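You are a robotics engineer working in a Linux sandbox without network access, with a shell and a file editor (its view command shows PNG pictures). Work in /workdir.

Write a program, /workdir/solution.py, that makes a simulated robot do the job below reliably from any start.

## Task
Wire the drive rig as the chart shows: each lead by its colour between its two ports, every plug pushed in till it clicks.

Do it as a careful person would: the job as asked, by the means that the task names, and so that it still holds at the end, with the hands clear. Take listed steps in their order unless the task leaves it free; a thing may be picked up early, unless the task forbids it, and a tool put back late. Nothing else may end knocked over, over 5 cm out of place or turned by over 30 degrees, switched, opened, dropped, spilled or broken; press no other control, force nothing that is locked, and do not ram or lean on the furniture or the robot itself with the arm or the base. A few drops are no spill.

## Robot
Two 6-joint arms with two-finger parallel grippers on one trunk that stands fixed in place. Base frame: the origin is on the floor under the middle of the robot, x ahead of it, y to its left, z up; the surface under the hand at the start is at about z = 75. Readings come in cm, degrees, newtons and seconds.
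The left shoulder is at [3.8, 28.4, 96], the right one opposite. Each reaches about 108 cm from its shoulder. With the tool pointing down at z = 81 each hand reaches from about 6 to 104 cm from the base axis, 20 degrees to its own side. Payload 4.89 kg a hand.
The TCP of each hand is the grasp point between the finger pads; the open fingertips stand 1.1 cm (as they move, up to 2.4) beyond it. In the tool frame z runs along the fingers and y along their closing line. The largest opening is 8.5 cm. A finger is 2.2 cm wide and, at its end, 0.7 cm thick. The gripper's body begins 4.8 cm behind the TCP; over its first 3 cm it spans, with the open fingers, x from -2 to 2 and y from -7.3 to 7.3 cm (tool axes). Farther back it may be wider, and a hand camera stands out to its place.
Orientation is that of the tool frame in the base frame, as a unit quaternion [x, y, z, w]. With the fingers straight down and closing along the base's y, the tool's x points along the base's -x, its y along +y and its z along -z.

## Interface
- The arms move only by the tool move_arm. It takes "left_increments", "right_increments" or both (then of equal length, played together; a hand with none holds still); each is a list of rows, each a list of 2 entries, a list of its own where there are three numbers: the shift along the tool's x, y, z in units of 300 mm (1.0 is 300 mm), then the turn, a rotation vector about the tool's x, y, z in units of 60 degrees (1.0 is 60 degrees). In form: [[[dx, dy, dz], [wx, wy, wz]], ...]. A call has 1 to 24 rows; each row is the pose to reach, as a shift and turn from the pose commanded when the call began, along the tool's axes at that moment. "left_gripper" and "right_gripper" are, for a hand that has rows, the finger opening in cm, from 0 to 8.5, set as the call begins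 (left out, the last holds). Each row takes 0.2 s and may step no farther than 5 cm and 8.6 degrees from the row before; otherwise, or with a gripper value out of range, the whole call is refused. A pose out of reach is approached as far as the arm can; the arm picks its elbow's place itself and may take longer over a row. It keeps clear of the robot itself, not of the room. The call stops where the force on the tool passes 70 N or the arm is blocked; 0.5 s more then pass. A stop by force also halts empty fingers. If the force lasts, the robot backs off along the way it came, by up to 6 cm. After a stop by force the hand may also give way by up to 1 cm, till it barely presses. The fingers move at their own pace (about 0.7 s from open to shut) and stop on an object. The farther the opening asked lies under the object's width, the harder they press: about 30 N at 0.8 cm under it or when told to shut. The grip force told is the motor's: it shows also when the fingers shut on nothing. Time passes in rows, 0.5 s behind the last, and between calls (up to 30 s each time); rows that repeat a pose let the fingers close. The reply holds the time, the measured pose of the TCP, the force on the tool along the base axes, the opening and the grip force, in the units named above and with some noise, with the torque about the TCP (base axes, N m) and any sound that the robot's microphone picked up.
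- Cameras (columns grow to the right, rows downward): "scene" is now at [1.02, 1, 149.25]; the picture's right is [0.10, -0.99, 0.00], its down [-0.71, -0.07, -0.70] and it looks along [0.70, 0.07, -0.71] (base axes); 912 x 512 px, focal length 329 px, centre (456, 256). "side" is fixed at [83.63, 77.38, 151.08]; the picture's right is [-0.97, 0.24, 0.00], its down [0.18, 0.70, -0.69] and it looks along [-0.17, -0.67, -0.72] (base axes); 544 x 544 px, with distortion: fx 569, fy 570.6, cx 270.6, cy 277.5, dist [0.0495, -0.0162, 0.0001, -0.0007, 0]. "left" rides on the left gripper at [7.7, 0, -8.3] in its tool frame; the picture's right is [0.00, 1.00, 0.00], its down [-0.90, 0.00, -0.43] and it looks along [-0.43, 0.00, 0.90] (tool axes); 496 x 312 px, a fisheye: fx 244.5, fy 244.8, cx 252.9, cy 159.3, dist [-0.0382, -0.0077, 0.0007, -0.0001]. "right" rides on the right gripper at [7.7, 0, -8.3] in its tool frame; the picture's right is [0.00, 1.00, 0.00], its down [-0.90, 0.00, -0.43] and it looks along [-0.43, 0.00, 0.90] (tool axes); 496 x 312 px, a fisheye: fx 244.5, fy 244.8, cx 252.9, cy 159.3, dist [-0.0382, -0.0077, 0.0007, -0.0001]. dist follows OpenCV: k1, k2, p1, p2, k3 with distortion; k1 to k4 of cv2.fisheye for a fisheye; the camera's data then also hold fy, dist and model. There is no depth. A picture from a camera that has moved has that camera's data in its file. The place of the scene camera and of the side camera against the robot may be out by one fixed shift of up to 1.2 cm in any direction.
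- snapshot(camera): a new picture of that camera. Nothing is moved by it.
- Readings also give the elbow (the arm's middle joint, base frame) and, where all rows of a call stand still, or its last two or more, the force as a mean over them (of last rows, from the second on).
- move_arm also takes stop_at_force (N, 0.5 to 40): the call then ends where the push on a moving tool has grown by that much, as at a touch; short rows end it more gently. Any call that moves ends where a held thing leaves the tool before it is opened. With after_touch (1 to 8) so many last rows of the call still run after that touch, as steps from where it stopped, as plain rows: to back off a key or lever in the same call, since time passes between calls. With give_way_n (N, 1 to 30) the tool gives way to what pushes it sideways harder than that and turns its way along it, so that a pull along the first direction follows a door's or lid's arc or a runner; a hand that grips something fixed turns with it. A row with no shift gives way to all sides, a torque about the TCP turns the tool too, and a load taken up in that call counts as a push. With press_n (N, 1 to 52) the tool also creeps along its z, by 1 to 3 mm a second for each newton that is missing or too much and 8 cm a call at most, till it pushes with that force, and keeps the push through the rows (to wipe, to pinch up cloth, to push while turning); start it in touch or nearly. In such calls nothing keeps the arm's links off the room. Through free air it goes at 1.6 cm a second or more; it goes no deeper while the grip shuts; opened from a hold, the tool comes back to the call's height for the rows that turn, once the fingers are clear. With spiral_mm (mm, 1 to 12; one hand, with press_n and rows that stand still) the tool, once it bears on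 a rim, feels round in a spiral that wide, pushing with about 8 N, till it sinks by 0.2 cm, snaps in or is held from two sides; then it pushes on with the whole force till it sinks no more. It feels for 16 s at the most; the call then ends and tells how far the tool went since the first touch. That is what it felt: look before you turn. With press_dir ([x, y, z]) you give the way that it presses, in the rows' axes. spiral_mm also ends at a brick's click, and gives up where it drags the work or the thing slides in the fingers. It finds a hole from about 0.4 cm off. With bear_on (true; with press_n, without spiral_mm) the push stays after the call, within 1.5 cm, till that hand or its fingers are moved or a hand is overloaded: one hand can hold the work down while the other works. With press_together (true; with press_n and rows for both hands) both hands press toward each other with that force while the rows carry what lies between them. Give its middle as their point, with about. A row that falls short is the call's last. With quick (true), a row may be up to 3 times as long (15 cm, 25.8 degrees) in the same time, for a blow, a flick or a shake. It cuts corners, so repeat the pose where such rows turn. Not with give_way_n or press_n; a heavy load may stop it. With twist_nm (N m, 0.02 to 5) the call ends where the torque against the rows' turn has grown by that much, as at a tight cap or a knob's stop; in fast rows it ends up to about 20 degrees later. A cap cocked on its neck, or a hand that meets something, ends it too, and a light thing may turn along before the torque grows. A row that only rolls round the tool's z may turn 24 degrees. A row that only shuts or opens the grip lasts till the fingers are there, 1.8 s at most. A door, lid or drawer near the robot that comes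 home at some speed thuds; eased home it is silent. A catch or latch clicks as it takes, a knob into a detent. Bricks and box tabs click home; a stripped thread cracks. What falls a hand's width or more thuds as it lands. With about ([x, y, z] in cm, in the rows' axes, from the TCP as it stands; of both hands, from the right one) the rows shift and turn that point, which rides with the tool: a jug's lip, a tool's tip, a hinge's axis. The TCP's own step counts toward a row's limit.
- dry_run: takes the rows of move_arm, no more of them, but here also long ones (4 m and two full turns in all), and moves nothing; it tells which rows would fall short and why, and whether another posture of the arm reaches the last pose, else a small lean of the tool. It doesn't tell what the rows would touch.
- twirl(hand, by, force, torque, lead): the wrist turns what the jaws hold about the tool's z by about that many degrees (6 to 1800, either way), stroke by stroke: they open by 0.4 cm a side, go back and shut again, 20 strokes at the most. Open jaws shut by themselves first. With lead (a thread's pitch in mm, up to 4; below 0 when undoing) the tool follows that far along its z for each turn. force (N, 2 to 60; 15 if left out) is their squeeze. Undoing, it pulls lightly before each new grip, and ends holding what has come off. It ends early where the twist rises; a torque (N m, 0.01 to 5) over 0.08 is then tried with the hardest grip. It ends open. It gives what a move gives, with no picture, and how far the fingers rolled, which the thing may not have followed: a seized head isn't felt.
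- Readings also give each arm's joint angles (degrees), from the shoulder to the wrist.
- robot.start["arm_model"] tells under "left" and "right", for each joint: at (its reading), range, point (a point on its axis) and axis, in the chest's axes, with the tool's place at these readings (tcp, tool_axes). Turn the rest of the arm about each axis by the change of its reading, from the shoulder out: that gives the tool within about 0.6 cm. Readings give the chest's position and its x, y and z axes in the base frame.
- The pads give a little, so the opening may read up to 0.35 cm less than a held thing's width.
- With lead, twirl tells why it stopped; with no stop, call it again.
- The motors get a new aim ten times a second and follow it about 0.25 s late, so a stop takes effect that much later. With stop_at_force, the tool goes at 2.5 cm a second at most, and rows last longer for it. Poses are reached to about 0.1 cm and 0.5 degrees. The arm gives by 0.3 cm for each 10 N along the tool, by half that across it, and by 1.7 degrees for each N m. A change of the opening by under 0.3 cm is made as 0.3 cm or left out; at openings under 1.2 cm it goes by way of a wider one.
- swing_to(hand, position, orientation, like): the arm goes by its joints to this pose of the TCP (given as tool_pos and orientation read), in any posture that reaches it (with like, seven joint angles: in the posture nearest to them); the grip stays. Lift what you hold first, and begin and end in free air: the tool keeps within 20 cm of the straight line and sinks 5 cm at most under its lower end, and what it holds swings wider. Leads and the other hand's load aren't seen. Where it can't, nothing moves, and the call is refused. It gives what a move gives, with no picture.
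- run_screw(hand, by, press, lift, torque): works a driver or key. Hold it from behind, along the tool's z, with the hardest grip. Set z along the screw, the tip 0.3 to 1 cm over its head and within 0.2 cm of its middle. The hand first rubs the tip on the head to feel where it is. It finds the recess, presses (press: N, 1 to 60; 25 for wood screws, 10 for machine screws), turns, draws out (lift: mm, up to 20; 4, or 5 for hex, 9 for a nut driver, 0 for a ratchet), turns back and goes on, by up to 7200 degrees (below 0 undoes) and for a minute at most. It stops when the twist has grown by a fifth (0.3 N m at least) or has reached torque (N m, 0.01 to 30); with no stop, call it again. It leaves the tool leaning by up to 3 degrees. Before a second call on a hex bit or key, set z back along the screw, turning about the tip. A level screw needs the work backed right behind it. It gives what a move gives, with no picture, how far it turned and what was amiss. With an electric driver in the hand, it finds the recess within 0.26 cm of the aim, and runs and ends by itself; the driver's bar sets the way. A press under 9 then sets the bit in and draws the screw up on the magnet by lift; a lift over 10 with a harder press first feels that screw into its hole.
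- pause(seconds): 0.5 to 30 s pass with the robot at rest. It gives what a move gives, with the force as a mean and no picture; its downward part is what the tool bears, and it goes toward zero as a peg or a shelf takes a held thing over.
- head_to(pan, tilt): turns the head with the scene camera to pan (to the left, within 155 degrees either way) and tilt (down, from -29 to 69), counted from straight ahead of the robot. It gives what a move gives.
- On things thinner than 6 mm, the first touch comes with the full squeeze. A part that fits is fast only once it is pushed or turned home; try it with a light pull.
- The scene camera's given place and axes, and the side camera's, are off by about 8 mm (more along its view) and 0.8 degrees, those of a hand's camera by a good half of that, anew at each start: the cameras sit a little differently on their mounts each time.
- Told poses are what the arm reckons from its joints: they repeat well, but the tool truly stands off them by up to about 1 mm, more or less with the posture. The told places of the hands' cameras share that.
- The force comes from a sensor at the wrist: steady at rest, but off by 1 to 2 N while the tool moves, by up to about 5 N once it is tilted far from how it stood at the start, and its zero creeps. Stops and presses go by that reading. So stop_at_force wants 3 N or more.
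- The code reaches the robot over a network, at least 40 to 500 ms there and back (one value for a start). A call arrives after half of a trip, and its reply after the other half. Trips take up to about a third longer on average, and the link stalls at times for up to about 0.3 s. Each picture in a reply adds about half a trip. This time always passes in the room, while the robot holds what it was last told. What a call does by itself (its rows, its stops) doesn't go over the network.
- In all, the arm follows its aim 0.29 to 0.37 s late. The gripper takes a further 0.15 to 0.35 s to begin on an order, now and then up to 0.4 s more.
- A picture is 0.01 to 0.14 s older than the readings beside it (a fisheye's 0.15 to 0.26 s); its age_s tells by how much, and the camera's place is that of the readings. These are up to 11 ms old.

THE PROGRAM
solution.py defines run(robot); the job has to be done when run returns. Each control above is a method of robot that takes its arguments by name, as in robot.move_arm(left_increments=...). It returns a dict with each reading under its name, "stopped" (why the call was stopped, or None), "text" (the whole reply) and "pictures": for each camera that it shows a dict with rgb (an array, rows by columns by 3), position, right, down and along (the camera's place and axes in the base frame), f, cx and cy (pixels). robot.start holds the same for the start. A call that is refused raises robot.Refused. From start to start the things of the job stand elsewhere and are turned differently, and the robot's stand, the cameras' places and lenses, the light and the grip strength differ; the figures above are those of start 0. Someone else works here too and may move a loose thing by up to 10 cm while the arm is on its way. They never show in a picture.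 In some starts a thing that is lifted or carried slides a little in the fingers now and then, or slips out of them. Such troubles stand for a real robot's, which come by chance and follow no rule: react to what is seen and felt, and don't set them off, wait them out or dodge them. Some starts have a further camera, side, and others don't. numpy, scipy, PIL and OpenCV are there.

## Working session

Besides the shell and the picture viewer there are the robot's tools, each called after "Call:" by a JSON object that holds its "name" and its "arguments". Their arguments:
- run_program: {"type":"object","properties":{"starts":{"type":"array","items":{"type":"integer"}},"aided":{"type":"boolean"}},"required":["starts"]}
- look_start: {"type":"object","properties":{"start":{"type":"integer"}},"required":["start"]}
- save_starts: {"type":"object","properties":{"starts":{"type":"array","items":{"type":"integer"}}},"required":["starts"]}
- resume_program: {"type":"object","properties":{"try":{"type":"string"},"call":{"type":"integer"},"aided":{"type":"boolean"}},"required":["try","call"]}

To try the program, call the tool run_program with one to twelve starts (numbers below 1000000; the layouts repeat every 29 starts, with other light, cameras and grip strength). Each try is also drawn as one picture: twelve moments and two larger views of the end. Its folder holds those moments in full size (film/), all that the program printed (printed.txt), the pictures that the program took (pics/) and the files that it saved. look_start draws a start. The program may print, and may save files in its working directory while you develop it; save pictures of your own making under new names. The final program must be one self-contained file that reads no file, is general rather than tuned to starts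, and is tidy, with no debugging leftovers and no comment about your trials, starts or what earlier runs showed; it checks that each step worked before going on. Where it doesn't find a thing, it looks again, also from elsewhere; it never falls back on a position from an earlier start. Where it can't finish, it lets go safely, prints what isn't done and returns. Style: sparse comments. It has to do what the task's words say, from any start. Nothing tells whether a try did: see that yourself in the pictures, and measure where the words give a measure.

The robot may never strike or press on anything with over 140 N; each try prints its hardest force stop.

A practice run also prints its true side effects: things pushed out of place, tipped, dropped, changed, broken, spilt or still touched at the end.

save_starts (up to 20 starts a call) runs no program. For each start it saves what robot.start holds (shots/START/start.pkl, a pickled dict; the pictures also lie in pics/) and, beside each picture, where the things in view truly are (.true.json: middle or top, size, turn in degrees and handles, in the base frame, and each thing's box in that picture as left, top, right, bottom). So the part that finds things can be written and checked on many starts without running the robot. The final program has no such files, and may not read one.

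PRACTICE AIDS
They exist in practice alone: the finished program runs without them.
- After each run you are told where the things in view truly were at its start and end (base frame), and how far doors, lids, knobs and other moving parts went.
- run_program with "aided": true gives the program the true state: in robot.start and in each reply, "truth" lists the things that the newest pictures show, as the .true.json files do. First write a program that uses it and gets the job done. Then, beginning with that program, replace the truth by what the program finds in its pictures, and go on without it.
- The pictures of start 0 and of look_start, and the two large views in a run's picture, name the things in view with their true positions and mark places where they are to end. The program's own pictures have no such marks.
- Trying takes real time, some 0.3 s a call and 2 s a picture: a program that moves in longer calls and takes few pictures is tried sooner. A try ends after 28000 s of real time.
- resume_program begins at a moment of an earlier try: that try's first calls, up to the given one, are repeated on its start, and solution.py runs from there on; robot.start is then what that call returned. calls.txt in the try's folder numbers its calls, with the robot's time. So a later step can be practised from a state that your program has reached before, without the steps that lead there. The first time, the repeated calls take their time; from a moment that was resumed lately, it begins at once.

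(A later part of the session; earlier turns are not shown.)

```bash
cd /workdir && ls && wc -l dev/*.py && cat dev/job.py
```

```text
__pycache__
build.sh
dev
old
pics
runs
shots
solution.py
start0
v
  131 dev/arm.py
   39 dev/base.py
   13 dev/data.py
   87 dev/dbg.py
   29 dev/geo.py
  491 dev/job.py
   14 dev/mont.py
   22 dev/replay.py
  157 dev/rig.py
  277 dev/see.py
    6 dev/sub.py
   23 dev/sum.py
   29 dev/t1.py
   11 dev/t10.py
   16 dev/t11.py
    9 dev/t12.py
   15 dev/t13.py
   16 dev/t14.py
    5 dev/t15.py
    3 dev/t16.py
    5 dev/t17.py
   13 dev/t18.py
    8 dev/t19.py
   17 dev/t2.py
   15 dev/t20.py
   16 dev/t3.py
   17 dev/t4.py
   14 dev/t5.py
   38 dev/t6.py
   18 dev/t7.py
   27 dev/t8.py
   10 dev/t9.py
 1591 total

WIRING = {'red': (0, 2), 'yellow': (1, 3), 'green': (4, 6), 'blue': (5, 7), 'white': (8, 9)}
OPENING = {'side': 2.8, 'ends': 4.0, 'cable': 1.8}
AHEAD = 0.25
CARRY = 5.5
# Places to look from, as x, y and yaw of the left and the right hand.
STATIONS = (((-12, 7, 0), (-12, -41, 0)), ((-12, 32, 0), (-12, -17, 0)), ((-39, 26, 0), (-39, -26, 0)),
            ((-24, 36, 70), (-24, -36, -70)), ((-16, 18, -50), (-16, -18, 50)))
PROBES = ((0, 0, 0), (0, 0.12, 6), (0, -0.17, 0), (0.15, 0, 0), (-0.15, 0, 0))
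Grip = namedtuple('Grip', 'hand kind tip yaw pitch cost')

class Setback(Exception):
    """A step didn't work, and the bench needs a new look."""

class Snag(Setback):
    """A carried lead caught on something."""

def total_turn(plug):
    """How far the cable turns between leaving its port and the loose plug's heading."""
    chords = np.diff(plug.cable[4:-3:4], axis=0)
    return wrap(np.diff([180, *bearing(chords), plug.heading])).sum()

def by_rig(xy):
    return on_board(xy, 7) | on_board(xy * [1, 0.95], 4)

def in_bow(xy, colour):
    """Whether points lie where a finished lead of the colour does."""
    left, right = PORT_Y[list(WIRING[colour])]
    return (xy[..., 0] > -17) & (xy[..., 1] < left + 4) & (xy[..., 1] > right - 4)

def hooks(plug, *path):
    """Whether a path takes a plug over a cable that its own runs under."""
    line = np.vstack([np.linspace(a, b, 60) for a, b in zip((plug.xy, *path), path)])
    return any(gap(line, theirs).min() < 0.8 for _, theirs in plug.underpasses)

def trailing(plug, goals):
    """Where a loose lead's far plug ends up as this one goes to each goal, and how much the cable is bunched on the way."""
    far = np.tile(plug.cable[0], (len(goals), 1))
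    least = start = min(np.linalg.norm(plug.cable[0] - plug.xy) - 3, 22)
    for here in np.linspace(plug.xy, goals, 16):
        span = np.linalg.norm(far - here, axis=1) + 1e-6
        far, least = here + (far - here) * np.minimum((LEAD - 1.5) / span, 1)[:, None], np.minimum(least, span)
    return far, start - least

class Job:
    def __init__(self, robot):
        self.arms = Arms(robot)
        self.rig = None
        self.seated = set()
        self.setbacks = Counter()
        self.on_edge = set()
        self.cables, self.plugs = {}, []
        self.offset = dict.fromkeys(HANDS, 0.0)
        self.impasses = self.detours = 0
        self.chance = np.random.default_rng(0)
        self.grid = Grid((-51, -56), (10, 58), 0.15)
        self.hull = {kind: np.vstack([box_points(lo, hi, 0.9) for lo, hi in gripper_boxes(width)]) - [0, 0, TIP]
                     for kind, width in OPENING.items()}

    def pose(self, tip, yaw, pitch, roll=0):
        """The TCP's pose that puts the fingertips at a point of the rig's frame."""
        yaw += self.rig.yaw
        return np.array([*(self.rig.world(tip) - TIP * tool_axes(yaw, pitch, roll)[:, 2]), yaw, pitch, roll])

    def hover(self, grip, height):
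        return self.pose(grip.tip + [0, 0, height], grip.yaw, grip.pitch)

    def tip(self, hand):
        return self.rig.local(self.arms.pose(hand)[:3] + TIP * self.arms.axes(hand)[:, 2])

    def possible(self, hand, kind, tip, yaw, pitch, roll=0, margin=0.5):
        if not all(in_reach(hand, self.pose(np.add(tip, [0, 0, z]), yaw, pitch, roll), margin) for z in (0, CARRY)):
            return False
        x, y, z = (self.hull[kind] @ tool_axes(yaw, pitch, roll).T + tip).T
        x += margin
        hit = (abs(y) < BOARD_Y + margin) & ((x > 0) & (z < BOX_TOP + 0.5) | (x > 1.5) & (z < 9.5)) | (x > 9) & (abs(y) < 45)
        for k in self.seated:
            hit |= (x > -3.9) & (abs(y - PORT_Y[k]) < 0.9 + margin) & (z < PORT_Z + 1.0)
        return not hit.any()

    def ports(self, colour):
        return [k for k in WIRING[colour] if k in self.seated]

    def survey(self):
        """Finds the cables and the loose plugs, looking from further places while any is missing."""
        views = []
        for n, station in enumerate(STATIONS + self.chance.uniform(-1, 1, 3) * [3, 5, 25] * min(self.impasses, 1)):
            self.arms.move({hand: [self.pose([x, y, 22], yaw, 0)] for hand, (x, y, yaw) in zip(HANDS, station)},
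                           dict.fromkeys(HANDS, OPENING['side']), hold=2)
            tag(self, 'survey')  # dbg
            views += [self.arms.view(hand) for hand in HANDS]
            if n == 0:
                continue
            bench = Bench(views, self.rig, self.grid, self.seated)
            leads = {colour: bench.lead(colour, self.ports(colour)) for colour in COLOURS}
            if all(lead and all(plug.score for plug in lead[1]) for lead in leads.values()):
                break
        self.cables = {colour: lead[0] for colour, lead in leads.items() if lead}
        self.plugs = [plug for lead in leads.values() if lead for plug in lead[1]]
        for plug in self.plugs:
            plug.underpasses = bench.underpasses(plug.colour, plug.cable, self.cables)
        dbg_bench(self, bench)  # dbg

    def foreign_cables(self, colour):
        return np.vstack([np.zeros((0, 2))] + [cable for other, cable in self.cables.items() if other != colour])

    def awkwardness(self, xy, colour, bows):
        """How hard a plug would be to take at each point, with the leads named in bows in place."""
        under = np.any([in_bow(xy, other) for other in bows if other != colour] + [xy[:, 0] > 99], 0)
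        return 6 * by_rig(xy) + 2 * under + 0.5 * np.maximum(3.5 - gap(xy, self.foreign_cables(colour)), 0)

    def crowding(self, plug, kind):
        """0 where the fingers have room beside a plug, 1 where a cable lies under them, None where they can't go."""
        turn = rot_z(plug.heading)[:2, :2]
        along, across = abs((np.vstack([self.foreign_cables(plug.colour), plug.cable[:-16]]) - plug.xy) @ turn).T
        bodies = np.vstack([[1e3, 1e3]] + [other.point(*box_points((-2.0, -0.6), (2.2, 0.6), 0.6).T)
                                          for other in self.plugs if other.cable is not plug.cable])
        size = {'side': (1.7, 2.9), 'ends': (3.3, 1.4)}[kind]
        bows = [cable for other, cable in self.cables.items() if other != plug.colour and self.ports(other)]
        covered = ((along < 1.7) & (across < 0.55)).any() or any(gap(plug.point(np.arange(-2, 3)), bow).min() < 0.9 for bow in bows)
        if covered or not plug.score or (abs((bodies - plug.xy) @ turn) < size).all(1).any():
            return None
        return int(((along < size[0] + 0.4) & (across < size[1])).any())

    def grip(self, hand, plug, kind, yaw, pitch, margin=0.5):
        crowding = self.crowding(plug, kind)
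        if crowding is None:
            return None
        if kind == 'side':
            tips = [[*plug.point(-AHEAD), 1.1 * np.sin(np.radians(pitch)) + (0.45 if crowding else 0.12)]]
        else:
            tips = [[*(plug.xy - back * heading_vector(yaw)), 0.85] for back in (0.2, 0.45, 0.7, 0.85, 1.0)]
            margin = min(margin + 0.1, 0.3)
        cost = 1.2 * crowding + 2 * (kind == 'ends') + 0.02 * pitch - 0.004 * HANDS[hand] * plug.xy[1]
        return next((Grip(hand, kind, np.array(tip), yaw, pitch, cost) for tip in tips
                     if self.possible(hand, kind, tip, yaw, pitch, margin=margin)), None)

    def insertions(self, plug):
        """Ways to take a plug straight to a port, so that its lead ends as a plain bow."""
        colour = plug.colour
        for port in set(WIRING[colour]) - self.seated:
            side = 1 if port == max(WIRING[colour]) else -1
            far, bunched = trailing(plug, np.array([[-3, PORT_Y[port]]]))
            trail = side * wrap(180 - bearing(far[0] - [0, PORT_Y[port]]))
            finished = [other for other in COLOURS if self.ports(other)]
            covered = sum(in_bow(other.xy, colour) or by_rig(other.xy) for other in self.plugs if other.colour != colour)
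            crossed = sum(in_bow(cable, colour).any() for other, cable in self.cables.items() if other != colour and other not in finished)
            hooked = hooks(plug, [-8, PORT_Y[port]], [-3, PORT_Y[port]])
            for yaw in plug.heading + np.array([-360, 0, 360]):
                if self.ports(colour):
                    cost = 12 * (abs(total_turn(plug) - yaw - 180 * side) > 180)
                else:
                    cost = (abs(yaw + 90 * side) / 90 + abs(trail - 50) / 40 + 0.3 * bunched[0] + 6 * min(covered, 2) + crossed
                            + self.awkwardness(far, colour, finished)[0] - 0.04 * self.cables[colour][:, 0].max())
                for hand, pitch in product(HANDS, (8, 15, 22)):
                    seat = self.pose([-BODY[0], PORT_Y[port], PORT_Z], 0, pitch)
                    grip = in_reach(hand, seat) and abs(yaw) < 200 and self.grip(hand, plug, 'side', yaw, pitch)
                    if grip:
                        yield cost + 12 * hooked + grip.cost, partial(self.connect, plug, grip, port)

    def free_spots(self, plug, source, back=0):
        """Open places for the point of a lead that lies back cm behind a plug, with their costs, the best first."""
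        colour, done, anchor = plug.colour, self.ports(plug.colour), plug.cable[0]
        spots = box_points((-39, -44), (-11, 44), 2)
        cost = 0.6 * np.maximum(5 - gap(spots, np.vstack([self.foreign_cables(colour), plug.cable[:-30]])), 0)
        if done:
            ideal = anchor + 24 * heading_vector(230 if done[0] == min(WIRING[colour]) else 130)
            cost[gap(spots, anchor) > LEAD - TAIL - back - 3] = np.inf
        else:
            ideal = [-21, source[1] + np.clip(PORT_Y[list(WIRING[colour])].mean() - plug.cable[:, 1].mean(), -15, 15)]
            cost += 1.5 * (spots[:, 0] > -18)
        if back:
            cost += 0.4 * np.maximum(back + 8 - gap(spots, plug.xy), 0) + 0.2 * np.maximum(spots[:, 0] + 18 + back * (not done), 0)
            for n, _ in plug.underpasses[-1:]:
                cost += 0.4 * np.maximum(back + 4 - gap(spots, plug.cable[n]), 0)
        elif not done:
            far, bunched = trailing(plug, spots)
            cost += 0.3 * bunched + 0.3 * self.awkwardness(far, colour, COLOURS)
        cost += 0.06 * gap(spots, ideal)
        best = [(spots[k], cost[k] + 25 * (not back and hooks(plug, spots[k]))) for k in np.argsort(cost)[:90:3] if np.isfinite(cost[k])]
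        return sorted(best, key=lambda spot: spot[1])

    def placing(self, plug, grip, spots, heading):
        """The first of the spots that a grip can go to, the turn on the way there, and the cost."""
        done = self.ports(plug.colour)
        for spot, cost in spots:
            if grip.kind == 'cable':
                wanted = 0.5 * wrap(bearing(spot - plug.cable[0]) - heading)
            elif done:
                wanted = (80 if done[0] == min(WIRING[plug.colour]) else -80) - total_turn(plug)
            else:
                wanted = wrap(bearing(spot - plug.cable[0]) - heading)
            for turn in wanted * np.array([1, 0.75, 0.5, 0.25]):
                if self.possible(grip.hand, grip.kind, [*spot, grip.tip[2]], grip.yaw + turn, grip.pitch):
                    idle = np.linalg.norm(spot - grip.tip[:2]) < 5 and abs(turn) < 40
                    return spot, turn, abs(wanted - turn) / 40 + abs(grip.yaw) / 400 + 0.4 * cost + 4 * idle

    def shifts(self, plug):
        """Ways to lay a plug in the open, where it can be taken well."""
        spots = self.free_spots(plug, plug.xy)
        ways = [('side', 0, 8), ('side', 180, 8), ('side', 0, 22), ('side', 180, 22), ('ends', 90, 25), ('ends', -90, 25)]
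        for hand, (kind, offset, pitch) in product(HANDS, ways):
            grip = self.grip(hand, plug, kind, wrap(plug.heading + offset), pitch)
            place = grip and self.placing(plug, grip, spots, plug.heading)
            if place:
                yield grip.cost + place[2], partial(self.shift, plug, grip, *place[:2])

    def drags(self, plug):
        """Ways to pull a plug free by its cable."""
        others = np.vstack([self.foreign_cables(plug.colour), plug.cable[:1]])
        for n in range(9, min(len(plug.cable) - (6 if self.impasses else 18), 44), 3):
            xy, heading = plug.cable[-n], bearing(plug.cable[2 - n] - plug.cable[-2 - n])
            own = np.vstack([plug.cable[:-n - 8], plug.cable[len(plug.cable) - n + 8:]])
            room = min(gap(xy, np.vstack([others, own]))[0], gap(xy, [other.xy for other in self.plugs])[0] - 1.5)
            spots = self.free_spots(plug, xy, n * STRIDE) if room > 1.1 - 0.4 * self.impasses else []
            beyond = any(k < len(plug.cable) - n for k, _ in plug.underpasses[-1:])
            for hand, offset, pitch in product(HANDS, (0, 180), (0, 15)):
                grip = Grip(hand, 'cable', np.array([*xy, 1.1 * np.sin(np.radians(pitch))]), wrap(heading + offset), pitch, 0)
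                place = spots and self.possible(*grip[:5]) and self.placing(plug, grip, spots, heading)
                if place:
                    yield 1.2 * max(3 - room, 0) + 0.1 * pitch + 4 * beyond + place[2], partial(self.shift, plug, grip, *place[:2])

    def rolls(self, plug):
        """Ways to tip a plug that lies in the open on to its next side."""
        if plug.xy[0] < -9 and self.crowding(plug, 'side') is not None:
            for hand, offset, roll in product(HANDS, (0, 180), (58, -58)):
                grip = Grip(hand, 'side', np.array([*plug.xy, 0.75]), wrap(plug.heading + offset), 0, 0)
                lean = -tool_axes(grip.yaw, 0, roll)[:2, 2]
                room = gap(plug.xy + np.outer([4, 7, 10], lean), [other.xy for other in self.plugs if other is not plug] or [[1e3, 1e3]])
                if room.min() > 3.5 and self.possible(*grip[:5]) and self.possible(*grip[:5], roll):
                    yield lean[0] + 1 + abs(grip.yaw) / 400, partial(self.roll, plug, grip, roll)

    def next_step(self):
        """The cheapest step: a begun lead is finished first, then the rig's front is cleared, then a new lead is begun."""
        best = (np.inf, None, None)
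        for plug in self.plugs:
            colour = plug.colour
            if self.ports(colour):
                ways = [(0, self.insertions), (2, self.shifts), (8, self.drags)]
            elif by_rig(plug.xy):
                ways = [(4, self.insertions), (5, self.shifts), (10, self.drags)]
            elif any(in_bow(plug.xy, other) for other in COLOURS if other != colour):
                ways = [(7, self.insertions), (10, self.shifts), (13, self.drags)]
            else:
                ways = [(8, self.insertions), (14, self.shifts), (18, self.drags)]
            if any(name == colour and np.hypot(x - plug.xy[0], y - plug.xy[1]) < 5 for name, x, y in self.on_edge):
                ways = [(-2, self.rolls)] + [(base + 6, way) for base, way in ways]
            for base, way in ways:
                name = (colour, way.__name__)
                base += 2.5 * self.setbacks[name] + 2 * max(self.detours - 5, 0) * (way != self.insertions)
                if base < best[0]:
                    steps = [(base + cost + self.setbacks[name] * self.chance.random(), name, action) for cost, action in way(plug)]
                    best = min([best] + steps, key=lambda step: step[0])
        return best

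    def look_closely(self, plug, grip):
        """Goes over what is to be taken and returns the grip that suits it as it lies now."""
        turned = grip._replace(yaw=grip.yaw - 80 * np.sign(grip.yaw or 1))
        for path in ([self.hover(grip, CARRY)], [self.hover(grip, 10), self.hover(turned, 10)]):
            self.arms.go(grip.hand, *path, hold=2)
            tag(self, 'close')  # dbg
            bench = Bench([self.arms.view(grip.hand)], self.rig, Grid(grip.tip[:2] - 7, grip.tip[:2] + 7, 0.08), self.seated)
            if grip.kind == 'cable':
                offsets = np.arange(-1.5, 1.51, 0.05)
                line = grip.tip[:2] + np.outer(offsets, heading_vector(grip.yaw + 90))
                seen = bench.grid.read(bench.grid.blur(bench.colour[plug.colour], 0.15), line - 0.5 * bench.slant(line))
                if seen.max() > 0.4:
                    return grip._replace(tip=np.r_[line[(seen - 0.1 * abs(offsets)).argmax()], grip.tip[2]])
                break
            seen = bench.fit(plug.colour, plug.xy, plug.heading + np.arange(-30, 31, 15), 1.5)
            dbg_plug(self, 'close', seen)  # dbg
            if seen.score > 0.45:
                seen.cable = plug.cable
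                if len(path) > 1:
                    self.arms.go(grip.hand, path[0])
                fitted = self.grip(grip.hand, seen, grip.kind, grip.yaw + wrap(seen.heading - plug.heading), grip.pitch, 0.1)
                if not fitted:
                    raise Setback('there is no room to take it')
                return fitted
        raise Setback('it is no longer there')

    def send(self, hand, pose, opening):
        """Sends one hand to a pose and the other out of its way."""
        self.arms.move({each: [pose if each == hand else park_pose(each)] for each in HANDS}, {hand: opening}, hold=1)

    def take(self, plug, grip, least_height=0):
        """Takes a plug or its cable from the table."""
        self.send(grip.hand, self.hover(grip, 13), OPENING[grip.kind])
        grip = self.look_closely(plug, grip)
        grip.tip[2] = max(grip.tip[2], least_height)
        return self.pinch(grip)

    def pinch(self, grip):
        """Comes down gently and shuts the fingers; returns the grip as it came out."""
        arms, hand = self.arms, grip.hand
        arms.go(hand, self.hover(grip, CARRY), self.hover(grip, 3))
        if np.linalg.norm(self.tip(hand) - grip.tip - [0, 0, 3]) > 0.6:
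            raise Setback('the hand did not get there')
        heights = np.geomspace(3.8, 1 - 0.1 * (grip.kind == 'cable'), 12) - 1
        arms.go(hand, *[self.hover(grip, height) for height in heights], stop_at_force=3.5)
        dbg(self, hand, 'down')  # dbg
        if self.tip(hand)[2] > grip.tip[2] + 0.6:
            raise Setback('the fingers landed on something')
        least, most = {'side': (1.25, 1.65), 'ends': (2.3, 3.4), 'cable': (0.1, 0.5)}[grip.kind]
        arms.stay(hand, grip=0)
        dbg(self, hand, 'shut')  # dbg
        if grip.kind == 'side' and most < arms.width(hand) < 2.4:
            arms.stay(hand, grip=OPENING['side'])
            arms.go(hand, self.hover(grip, 0.4))
            arms.stay(hand, grip=0)
            dbg(self, hand, 'shut again')  # dbg
        if not least < arms.width(hand) < most:
            raise Setback('the grip missed')
        return grip._replace(tip=self.tip(hand))

    def carry(self, grip, lift, *path):
        """Lifts what the hand holds, draws it away from the rig and takes it along a path."""
        width = self.arms.width(grip.hand)
        away = self.pose([min(grip.tip[0], -8), grip.tip[1], grip.tip[2] + lift], grip.yaw, grip.pitch)
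        stopped = self.arms.go(grip.hand, self.hover(grip, lift), away, *path, step=2.0, hold=2, stop_at_force=6)
        dbg(self, grip.hand, 'carried')  # dbg
        if self.arms.width(grip.hand) < 0.6 * width - 0.05:
            raise Setback('it slipped out of the fingers')
        if stopped:
            x, y, z = 0.75 * self.tip(grip.hand) + 0.25 * grip.tip
            yaw = self.arms.pose(grip.hand)[3] - self.rig.yaw
            self.arms.go(grip.hand, self.pose([min(x, -8), y, z], yaw, grip.pitch), step=1)
            self.lay_down(grip, [min(x, -8), y], yaw)
            raise Snag('it caught on the way')

    def lay_down(self, grip, spot, yaw):
        self.arms.go(grip.hand, self.pose([*spot, grip.tip[2] + 1.2], yaw, grip.pitch), step=1.5)
        self.arms.go(grip.hand, self.pose([*spot, grip.tip[2] + 0.05], yaw, grip.pitch), step=0.2, stop_at_force=4)

    def let_go(self, hand):
        """Opens the fingers a little and lifts the hand clear."""
        arms = self.arms
        if arms.now[hand + '_finger_force'] > 5:
            arms.stay(hand, grip=min(arms.width(hand) + 1.2, 8.5))
        pose = arms.pose(hand)
        if pose[2] < TABLE + 15:
            arms.go(hand, [*pose[:2], TABLE + 16, *pose[3:]])

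    def shift(self, plug, grip, spot, turn):
        grip = self.take(plug, grip)
        lift, yaw = {'side': 3.0, 'ends': 1.2, 'cable': 1.2}[grip.kind], grip.yaw + turn
        self.note_edge(plug, grip, spot, 1.43)
        self.carry(grip, lift, self.pose([*spot, grip.tip[2] + lift], yaw, grip.pitch))
        self.lay_down(grip, spot, yaw)

    def note_edge(self, plug, grip, spot, limit):
        """Notes a flat plug that lies on its edge: it is a little narrower that way."""
        on_edge = grip.kind == 'side' and WIRING[plug.colour][0] in SQUARE and self.arms.width(grip.hand) < limit
        self.on_edge = {mark for mark in self.on_edge if mark[0] != plug.colour} | ({(plug.colour, *spot)} if on_edge else set())
        return on_edge

    def roll(self, plug, grip, roll):
        grip = self.take(plug, grip, grip.tip[2])
        self.note_edge(plug, grip, plug.xy, 0)
        arms, hand, yaw = self.arms, grip.hand, grip.yaw
        arms.go(hand, self.hover(grip, 2), self.pose(grip.tip + [0, 0, 2], yaw, 0, roll), self.pose(grip.tip + [0, 0, 1.2], yaw, 0, roll))
        arms.go(hand, self.pose(grip.tip, yaw, 0, roll), step=0.15, stop_at_force=3.5)
        dbg(self, hand, 'rolled')  # dbg
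        tip, lean = self.tip(hand) + [0, 0, 0.3], -tool_axes(yaw, 0, roll)[:, 2]
        arms.go(hand, self.pose(tip, yaw, 0, roll), grip=arms.width(hand) + 0.7, hold=4)
        arms.go(hand, self.pose(tip + lean * [2.5, 2.5, 1], yaw, 0, roll), step=0.5)
        arms.go(hand, self.pose(tip + 10 * lean, yaw, 0, roll), self.pose(tip + [0, 0, 14], yaw, 0))

    def connect(self, plug, grip, port):
        grip = self.take(plug, grip)
        if self.note_edge(plug, grip, plug.xy, 1.43):
            raise Setback('its plug lies on edge')
        seat = np.array([-BODY[0] - AHEAD, PORT_Y[port], PORT_Z + grip.tip[2] - BODY[2]])
        before = seat - [1.65 if port in SQUARE else 1.3, 0, 0]
        self.carry(grip, CARRY, self.pose([-8, PORT_Y[port], grip.tip[2] + CARRY], 0, grip.pitch),
                   self.pose(before - [0.8, 0, 0], 0, grip.pitch))
        arms, hand, again = self.arms, grip.hand, min(self.setbacks[port], 2)
        tag(self, f'standoff {port}')  # dbg
        self.offset[hand] = finger_offset(arms.view(hand), arms.pose(hand)[:3], arms.axes(hand))
        before[1] -= self.offset[hand]
        dbg_held(self, grip, plug); seat[1] = before[1]  # dbg
        for dy, dz, pitch in np.array(PROBES) * (1 + 0.3 * again):
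            arms.go(hand, self.pose(before + [0, dy, dz - 0.03 * pitch], 0, grip.pitch + pitch))
            dbg(self, hand, f'probe {dy} {dz} {pitch}')  # dbg
            if self.push(hand, seat, 28 + 6 * again):
                self.seated.add(port)
                return
            arms.nudge(hand, (before[0] - self.tip(hand)[0] - 0.5) * self.rig.axes[:, 0], hold=1)
            if arms.width(hand) < 1.2:
                self.let_go(hand)
                self.check(port)
                raise Setback('it slipped out of the fingers')
        self.setbacks[port] += 1
        done = self.ports(plug.colour)
        spot = [-19, np.mean([PORT_Y[port]] + [PORT_Y[k] for k in done])]
        yaw = np.sign(PORT_Y[port] - PORT_Y[list(WIRING[plug.colour])].mean()) * 60
        self.note_edge(plug, grip, spot, 1.46)
        arms.go(hand, self.pose([-8, PORT_Y[port], seat[2] + 1.5], 0, grip.pitch),
                     self.pose([*spot, seat[2]], yaw, grip.pitch), step=2)
        self.lay_down(grip, spot, yaw)
        raise Setback('it did not go home')

    def push(self, hand, seat, most):
        """Pushes the held plug on by steps till it clicks, and then firmly home; gives up at the force most."""
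        arms, way = self.arms, self.rig.axes[:, 0]
        rest, sounds, force, clicked = arms.force(hand), len(arms.heard), 0, False
        for _ in range(18):
            arms.nudge(hand, (0.4 if force < 3 else 0.25) * way, hold=1)
            force, beyond = (rest - arms.force(hand)) @ way, self.tip(hand)[0] - seat[0]
            print(f'      d {beyond:.2f} F {force:.1f}', arms.force(hand) - rest, self.tip(hand)[1:] - seat[1:], arms.width(hand), arms.heard[sounds:])  # dbg
            clicked = any(word in str(arms.heard[sounds:]) for word in ('snap', 'click'))
            if clicked or force > most or beyond > 0.7 or arms.now['stopped'] or arms.width(hand) < 1.2:
                break
        if clicked:
            arms.nudge(hand, np.clip(22 - force, 1, 15) * 0.033 * way, hold=1)
            print(f'      firm {self.tip(hand)[0] - seat[0]:.2f}', arms.force(hand) - rest)  # dbg
        arms.nudge(hand, -0.025 * max((rest - arms.force(hand)) @ way, 0) * way)
        print(f'      eased {self.tip(hand)[0] - seat[0]:.2f}', arms.force(hand) - rest)  # dbg
        return clicked

    def check(self, port):
        """Feels for a plug in a port and presses it home, in case a pull on its cable has loosened it."""
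        hands = sorted(HANDS, key=lambda hand: -HANDS[hand] * self.rig.port(port)[1])
        grips = [Grip(hand, 'side', np.array([-2.3, PORT_Y[port] - self.offset[hand], PORT_Z - 0.43]), 0, pitch, 0)
                 for hand, pitch in product(hands, (8, 15, 22))]
        grip = next((grip for grip in grips if in_reach(grip.hand, self.hover(grip, CARRY))), grips[2])
        print(f'CHECK {port}')  # dbg
        self.send(grip.hand, self.hover(grip, 10), OPENING['side'])
        try:
            self.pinch(grip)
            if self.push(grip.hand, [-BODY[0] - AHEAD, *grip.tip[1:]], 20 if port in self.seated else 34):
                self.seated.add(port)
        except Setback as reason:
            print(f'CHECK failed {port} {reason}')  # dbg
            if self.arms.width(grip.hand) < 1.25:
                self.seated.discard(port)
        self.let_go(grip.hand)

    def attempt(self, name, action):
        """Does a step, and makes whatever failed dearer for the next plan."""
        colour, way = name
        try:
            action()
            self.impasses = 0
            self.detours = 0 if way == 'insertions' else self.detours + 1
            if self.detours:
                self.setbacks[colour, 'insertions'] /= 2
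                self.setbacks[name] += 0.3
        except Setback as reason:
            print(f'{colour} lead: {reason}')
            self.setbacks[name] += 0.7
            if isinstance(reason, Snag) and way != 'drags':
                self.setbacks.update({(colour, 'insertions'): 3, (colour, 'shifts'): 3})
        self.let_go(action.args[1].hand)

    def work(self):
        self.rig = locate_rig(self.arms)
        for _ in range(70 if self.rig else 0):
            if len(self.seated) == len(PORT_Y):
                for port in range(len(PORT_Y)):
                    self.check(port)
                if len(self.seated) == len(PORT_Y):
                    return
            self.survey()
            cost, name, action = self.next_step()
            if action:
                dbg_step(self, (cost, name, action))  # dbg
                self.attempt(name, action)
            elif self.impasses < 4:
                self.impasses += 1
                if self.impasses == 1:
                    for port in [k for colour in COLOURS for k in WIRING[colour] if len(self.ports(colour)) < 2]:
                        self.check(port)
            else:
                return

def run(robot):
    robot = Spy(robot)  # dbg
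    job = Job(robot)
    try:
        job.work()
    except robot.Refused as reason:
        print(f'The robot refused a call: {reason}')
    finally:  # dbg
        robot.save(rig=(*job.rig.origin, job.rig.yaw), mount=job.arms.mount)  # dbg
    for hand in HANDS:
        job.let_go(hand)
    job.arms.move({hand: [park_pose(hand)] for hand in HANDS})
    tag(job, 'end'); job.arms.picture('scene'); dbg_end(job)  # dbg
    undone = [colour for colour in COLOURS if len(job.ports(colour)) < 2]
    print(f'Not done: the {", ".join(undone)} lead.' if undone else 'All five leads are plugged in.')
```

```bash
cd /workdir && cat dev/rig.py dev/arm.py
```

```text
from collections import Counter, namedtuple
from functools import partial
from itertools import product

import cv2
import numpy as np
from scipy import ndimage
from scipy.optimize import least_squares
from scipy.sparse import csr_matrix
from scipy.sparse.csgraph import dijkstra
from scipy.spatial.distance import cdist
from scipy.spatial.transform import Rotation as Rot

TABLE = 75.0
# Rig frame: origin on the table under the middle of the port row, x into the boxes, y to the left.
PORT_Y = np.array([33.75, 24.25, 14.75, 9.75, 4.75, -0.25, -9.75, -19.25, -24.25, -33.75])
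PORT_Z = 3.6
SQUARE = (5, 7, 8, 9)
BOXES = (('yellow', 33.75, 4.2), (None, 24.25, 2.75), ('red', 7.25, 10.6), (None, -9.75, 2.75),
         ('green', -21.75, 5.4), ('blue', -33.75, 2.9))
BOX_TOP = 6.5
BOARD_Y = 41.0

def rot_z(a):
    return Rot.from_euler('z', a, degrees=True).as_matrix()

class View:
    """A picture with its camera; mount corrects the told place (cm) and axes (degrees)."""
    def __init__(self, pic, mount=np.zeros(6)):
        self.pic = pic
        self.rgb = pic['rgb']
        axes = np.array([pic['right'], pic['down'], pic['along']], float).T
        self.at = np.array(pic['position'], float) + axes @ mount[:3]
        self.axes = axes @ Rot.from_rotvec(mount[3:], degrees=True).as_matrix()

    def project(self, points):
        pic = self.pic
        q = (np.asarray(points, float) - self.at) @ self.axes
        if pic.get('model') == 'fisheye':
            r = np.maximum(np.hypot(q[..., 0], q[..., 1]), 1e-9)
            t = np.arctan2(r, q[..., 2])
            s = t * np.polyval([*pic['dist'][::-1], 1], np.minimum(t, 1.6) ** 2) / r
        else:
            s = 1 / np.maximum(q[..., 2], 1e-3)
        return np.stack([pic['cx'] + pic['f'] * q[..., 0] * s,
                         pic['cy'] + pic.get('fy', pic['f']) * q[..., 1] * s], -1)

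    def sample(self, image, points):
        uv = self.project(points).astype(np.float32)
        return cv2.remap(image, uv[..., 0], uv[..., 1], cv2.INTER_LINEAR)

class Rig:
    def __init__(self, x, y, z, yaw):
        self.origin, self.yaw, self.axes = np.array([x, y, z], float), yaw, rot_z(yaw)
    def world(self, p):
        return np.asarray(p, float) @ self.axes.T + self.origin
    def local(self, p):
        return (np.asarray(p, float) - self.origin) @ self.axes
    def port(self, k):
        return self.world([0, PORT_Y[k], PORT_Z])

def tints(rgb):
    c = cv2.GaussianBlur(rgb.astype(np.float32), (0, 0), 1.0)
    r, g, b = np.moveaxis(c / (c.sum(-1, keepdims=True) + 30), -1, 0)
    raw = {'red': r - np.maximum(g, b) - 0.05, 'green': g - np.maximum(r, b),
           'blue': b - np.maximum(r, g) - 0.1, 'yellow': np.minimum(r, g) - b - 0.08}
    return {k: np.clip(v / 0.12, 0, 1) for k, v in raw.items()}

def rough_rig(view):
    """The pose at which the four coloured boxes best cover their colours, and its score."""
    tint = tints(view.rgb)
    def scores(poses):
        total = np.zeros(len(poses))
        c, s = np.cos(np.radians(poses[:, 2:])), np.sin(np.radians(poses[:, 2:]))
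        for colour, y, half in BOXES:
            if colour is None:
                continue
            inside = [(0, y + half * k, z) for k in (-0.8, 0, 0.8) for z in (1.8, 3.0, 4.3)]
            outside = [(0, y + (half + 1.8) * k, 2.5) for k in (-1, 1)] + [(-0.8, y + half * k, 0.2) for k in (-0.6, 0.6)]
            p = np.array(inside + outside)
            w = np.r_[np.full(len(inside), 1 / len(inside)), np.full(len(outside), -1 / len(outside))]
            pts = np.stack([poses[:, :1] + c * p[:, 0] - s * p[:, 1], poses[:, 1:2] + s * p[:, 0] + c * p[:, 1],
                            TABLE + p[:, 2] + 0 * c], -1)
            total += view.sample(tint[colour], pts) @ w
        return total
    best = np.array([82.0, 0, 0])
    for span, step in (((26, 30, 24), (2, 2, 3)), ((3, 3, 4), (0.3, 0.3, 0.5))):
        grid = np.stack(np.meshgrid(*[np.arange(-a, a + b / 2, b) for a, b in zip(span, step)]), -1).reshape(-1, 3) + best
        score = scores(grid)
        near = score > score.max() - 0.1
        best = grid[near].mean(0) if step[0] < 1 else grid[score.argmax()]
    return Rig(best[0], best[1], TABLE, best[2]), score.max() / 4

FACE_PX = 0.04
def port_template(square):
    half = np.array([1.0, 0.8] if square else [0.65, 0.65])
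    y, z = np.meshgrid(*[np.arange(-round(h / FACE_PX), round(h / FACE_PX) + 1) * FACE_PX for h in half])
    edge = np.maximum(abs(y) - 0.64, abs(z) - 0.44) if square else np.hypot(y, z) - 0.29
    return np.clip(edge / 0.12 + 0.5, 0, 1).astype(np.float32)

def port_response(view, rig, k, reach, depth=0.0):
    """How like port k the rig's face looks at offsets of up to reach from its expected place."""
    template = port_template(k in SQUARE)
    n = round(reach / FACE_PX)
    y, z = np.meshgrid(*[(np.arange(m + 2 * n) - (m - 1) / 2 - n) * FACE_PX for m in template.shape[::-1]])
    points = rig.world(np.stack([depth + 0 * y, PORT_Y[k] + y, PORT_Z + z], -1))
    patch = view.sample(view.rgb.max(-1).astype(np.float32), points)
    response = cv2.matchTemplate(patch, template, cv2.TM_CCOEFF_NORMED)
    return np.where(cv2.matchTemplate((patch < 8).astype(np.float32), template * 0 + 1, cv2.TM_CCORR) > 3, 0, response)

def peak(response):
    i, j = np.unravel_index(response.argmax(), response.shape)
    if not (0 < i < response.shape[0] - 1 and 0 < j < response.shape[1] - 1):
        return np.zeros(2), 0.0
    def vertex(a, b, c):
        return 0.5 * (a - c) / min(a - 2 * b + c, -1e-9)
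    at = np.array([j + vertex(*response[i, j - 1:j + 2]), i + vertex(*response[i - 1:i + 2, j])])
    return (at - (np.array(response.shape[::-1]) - 1) / 2) * FACE_PX, response[i, j]

def ports_in_view(view, rig):
    out = []
    for k in range(len(PORT_Y)):
        d = rig.local(view.at) - [0, PORT_Y[k], PORT_Z]
        u, v = view.project(rig.port(k))
        if np.linalg.norm(d) < 32 and -d[0] > 0.5 * np.linalg.norm(d) and 10 < u < view.rgb.shape[1] - 10 and 10 < v < view.rgb.shape[0] - 10:
            out.append(k)
    return out

def find_ports(view, rig, reach):
    """Pixels of the ports, matched first as one row and then one by one."""
    ks = ports_in_view(view, rig)
    if not ks:
        return {}
    best = (-1, rig)
    for depth in np.arange(-reach, reach + 0.1, 0.5):
        total = sum(np.clip(cv2.dilate(port_response(view, rig, k, reach, depth), np.ones((5, 5))), 0, 1) ** 3 for k in ks)
        shift, score = peak(cv2.GaussianBlur(total, (0, 0), 2))
        if score > best[0]:
            best = (score, Rig(*rig.world([depth, *shift]), rig.yaw))
    found = {}
    for k in ks:
        shift, score = peak(port_response(view, best[1], k, 0.5))
        if score > 0.75:
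            found[k] = view.project(best[1].world([0, PORT_Y[k] + shift[0], PORT_Z + shift[1]]))
    return found

def adjust(sights, rig, mounts):
    """Fits the rig's pose and both cameras' mounts to the seen ports."""
    def unpack(x):
        return Rig(*x[:4]), {'left': x[4:10], 'right': x[10:16]}
    def residual(x):
        r, m = unpack(x)
        parts = [(View(pic, m[hand]).project([r.port(k) for k in found]) - list(found.values())).ravel()
                 for hand, pic, found in sights if found]
        return np.r_[np.concatenate(parts) / 0.5, x[4:] / 0.6, (x[2] - TABLE) / 1.0]
    fit = least_squares(residual, np.r_[rig.origin, rig.yaw, mounts['left'], mounts['right']], loss='soft_l1', f_scale=1.5)
    return *unpack(fit.x), 0.5 * np.median(abs(fit.fun))

HANDS = {'left': 1, 'right': -1}
DOWN = np.diag([-1.0, 1, -1])

def tool_axes(yaw, pitch=0.0, roll=0.0):
    """Fingers down, camera behind them facing the heading yaw; pitch swings the fingertips forward."""
    return Rot.from_euler('ZYX', [yaw, -pitch, roll], degrees=True).as_matrix() @ DOWN

def wrap(a):
    return (a + 180) % 360 - 180

def in_reach(hand, pose, margin=0.5):
    """Whether the elbow stays bent and the wrist within its roll at a pose."""
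    side, along = HANDS[hand], tool_axes(*pose[3:])[:, 2]
    wrist = pose[:3] - 24.2 * along - [6, 42 * side, 96]
    azimuth = np.arctan2(wrist[1], wrist[0]) + side * np.arcsin(13.4 / max(np.hypot(*wrist[:2]), 14))
    outward = np.cross(along, [-np.sin(azimuth), np.cos(azimuth), 0])
    stretch = np.sum((wrist - 10 * outward / np.linalg.norm(outward)) ** 2) - 13.4 ** 2
    return 25 ** 2 < stretch < (81 - 2 * margin) ** 2 and abs(pose[3] - np.degrees(azimuth)) < 174 - 20 * margin

class Arms:
    """Poses are [x, y, z, yaw, pitch, roll] of the TCP."""
    def __init__(self, robot):
        self.robot, self.now = robot, robot.start
        self.aim_yaw = dict.fromkeys(HANDS, 0.0)
        self.heard = []
        self.mount = {hand: np.zeros(6) for hand in HANDS}

    def axes(self, hand):
        return Rot.from_quat(self.now[hand + '_orientation']).as_matrix()

    def pose(self, hand):
        yaw, pitch, roll = Rot.from_matrix(self.axes(hand) @ DOWN).as_euler('ZYX', degrees=True)
        yaw = self.aim_yaw[hand] + wrap(yaw - self.aim_yaw[hand])
        return np.array([*self.now[hand + '_tool_pos'], yaw, -pitch, roll])

    def width(self, hand):
        return self.now[hand + '_gripper_width']

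    def force(self, hand):
        return np.array(self.now[hand + '_ft_force'])

    def call(self, **args):
        self.now = self.robot.move_arm(**args)
        if self.now.get('heard'):
            self.heard.append(self.now['heard'])
        return self.now['stopped']

    def move(self, paths, grips=None, step=4.5, hold=0, **options):
        """Takes each hand through its poses in straight lines; returns why it was stopped, if it was."""
        tracks = {}
        for hand, path in paths.items():
            track = [self.pose(hand)]
            for goal in np.array(path, float).reshape(-1, 6):
                start = track[-1]
                n = int(np.ceil(max(np.linalg.norm((goal - start)[:3]) / step, np.linalg.norm((goal - start)[3:]) / 7.0, 1)))
                track += [start + (goal - start) * k / n for k in range(1, n + 1)]
            tracks[hand] = track[1:]
        total = max(map(len, tracks.values())) + hold
        for first in range(0, total, 22):
            args, count = dict(options), min(22, total - first)
            for hand, track in tracks.items():
                at, axes = self.pose(hand)[:3], self.axes(hand)
                poses = [track[min(first + k, len(track) - 1)] for k in range(count)]
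                args[hand + '_increments'] = [
                    [((p[:3] - at) @ axes / 30).tolist(),
                     (Rot.from_matrix(axes.T @ tool_axes(*p[3:])).as_rotvec(degrees=True) / 60).tolist()] for p in poses]
                self.aim_yaw[hand] = poses[-1][3]
                if grips and hand in grips:
                    args[hand + '_gripper'] = grips[hand]
            if self.call(**args):
                break
        return self.now['stopped']

    def go(self, hand, *path, grip=None, **options):
        return self.move({hand: path}, None if grip is None else {hand: grip}, **options)

    def stay(self, hand, rows=1, grip=None, **options):
        if grip is not None:
            options[hand + '_gripper'] = grip
        return self.call(**{hand + '_increments': [[[0, 0, 0], [0, 0, 0]]] * rows}, **options)

    def nudge(self, hand, shift, hold=0, **options):
        """Shifts the hand's aim, whatever load it is under."""
        rows = int(np.linalg.norm(shift) / 0.8) + 1
        return self.call(**{hand + '_increments': [[(shift @ self.axes(hand) / 30 * min(k + 1, rows) / rows).tolist(), [0, 0, 0]]
                                                   for k in range(rows + hold)]}, **options)

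    def picture(self, camera):
        return self.robot.snapshot(camera=camera)['pictures'][camera]

    def view(self, hand):
        view = View(self.picture(hand), self.mount[hand])
        view.clear = clear_pixels(view, self.pose(hand)[:3], self.axes(hand), self.width(hand))
        return view

def park_pose(hand):
    return [50, 48 * HANDS[hand], 102, 0, 0, 0]

CAL_VIEWS = ((-13, 24, 9, 0, 25), (-10, 22, 8, 35, 10), (-14, 18, 10, 0, 45), (-9, 19, 8, -35, 10), (-7, 17, 6.5, 0, 10))

def survey_ports(arms, rig):
    """Refines a rough pose of the rig, and the hand cameras' mounts, on the ports; None where too few of them fit."""
    sights, mounts = [], {hand: np.zeros(6) for hand in HANDS}
    for x, y, z, yaw, pitch in CAL_VIEWS:
        arms.move({hand: [[*rig.world([x, y * side, z]), rig.yaw + yaw * side, pitch, 0]] for hand, side in HANDS.items()}, hold=2)
        reach = 1.5 if sum(len(found) for _, _, found in sights) > 2 else 4.0
        for hand in HANDS:
            pic = arms.picture(hand)
            sights.append((hand, pic, find_ports(View(pic, mounts[hand]), rig, reach)))
        if not any(found for _, _, found in sights):
            return None
        rig, mounts, _ = adjust(sights, rig, mounts)
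    sights = [(hand, pic, find_ports(View(pic, mounts[hand]), rig, 0.5)) for hand, pic, _ in sights]
    if len({k for _, _, found in sights for k in found}) < 7:
        return None
    rig, arms.mount, error = adjust(sights, rig, mounts)
    print('rig', rig.origin, rig.yaw, error, [len(s[2]) for s in sights])  # dbg
    return rig if error < 0.5 else None

def locate_rig(arms):
    """Finds the rig with the head camera and then the hand cameras, turning the head elsewhere if need be."""
    for head in (None, (0, 42), (20, 36), (-20, 36)):
        arms.move({hand: [park_pose(hand)] for hand in HANDS}, dict.fromkeys(HANDS, 8.5))
        if head:
            arms.robot.head_to(pan=head[0], tilt=head[1])
        rough, score = rough_rig(View(arms.picture('scene')))
        rig = score > 0.45 and survey_ports(arms, rough)
        if rig:
            return rig
    return None
```

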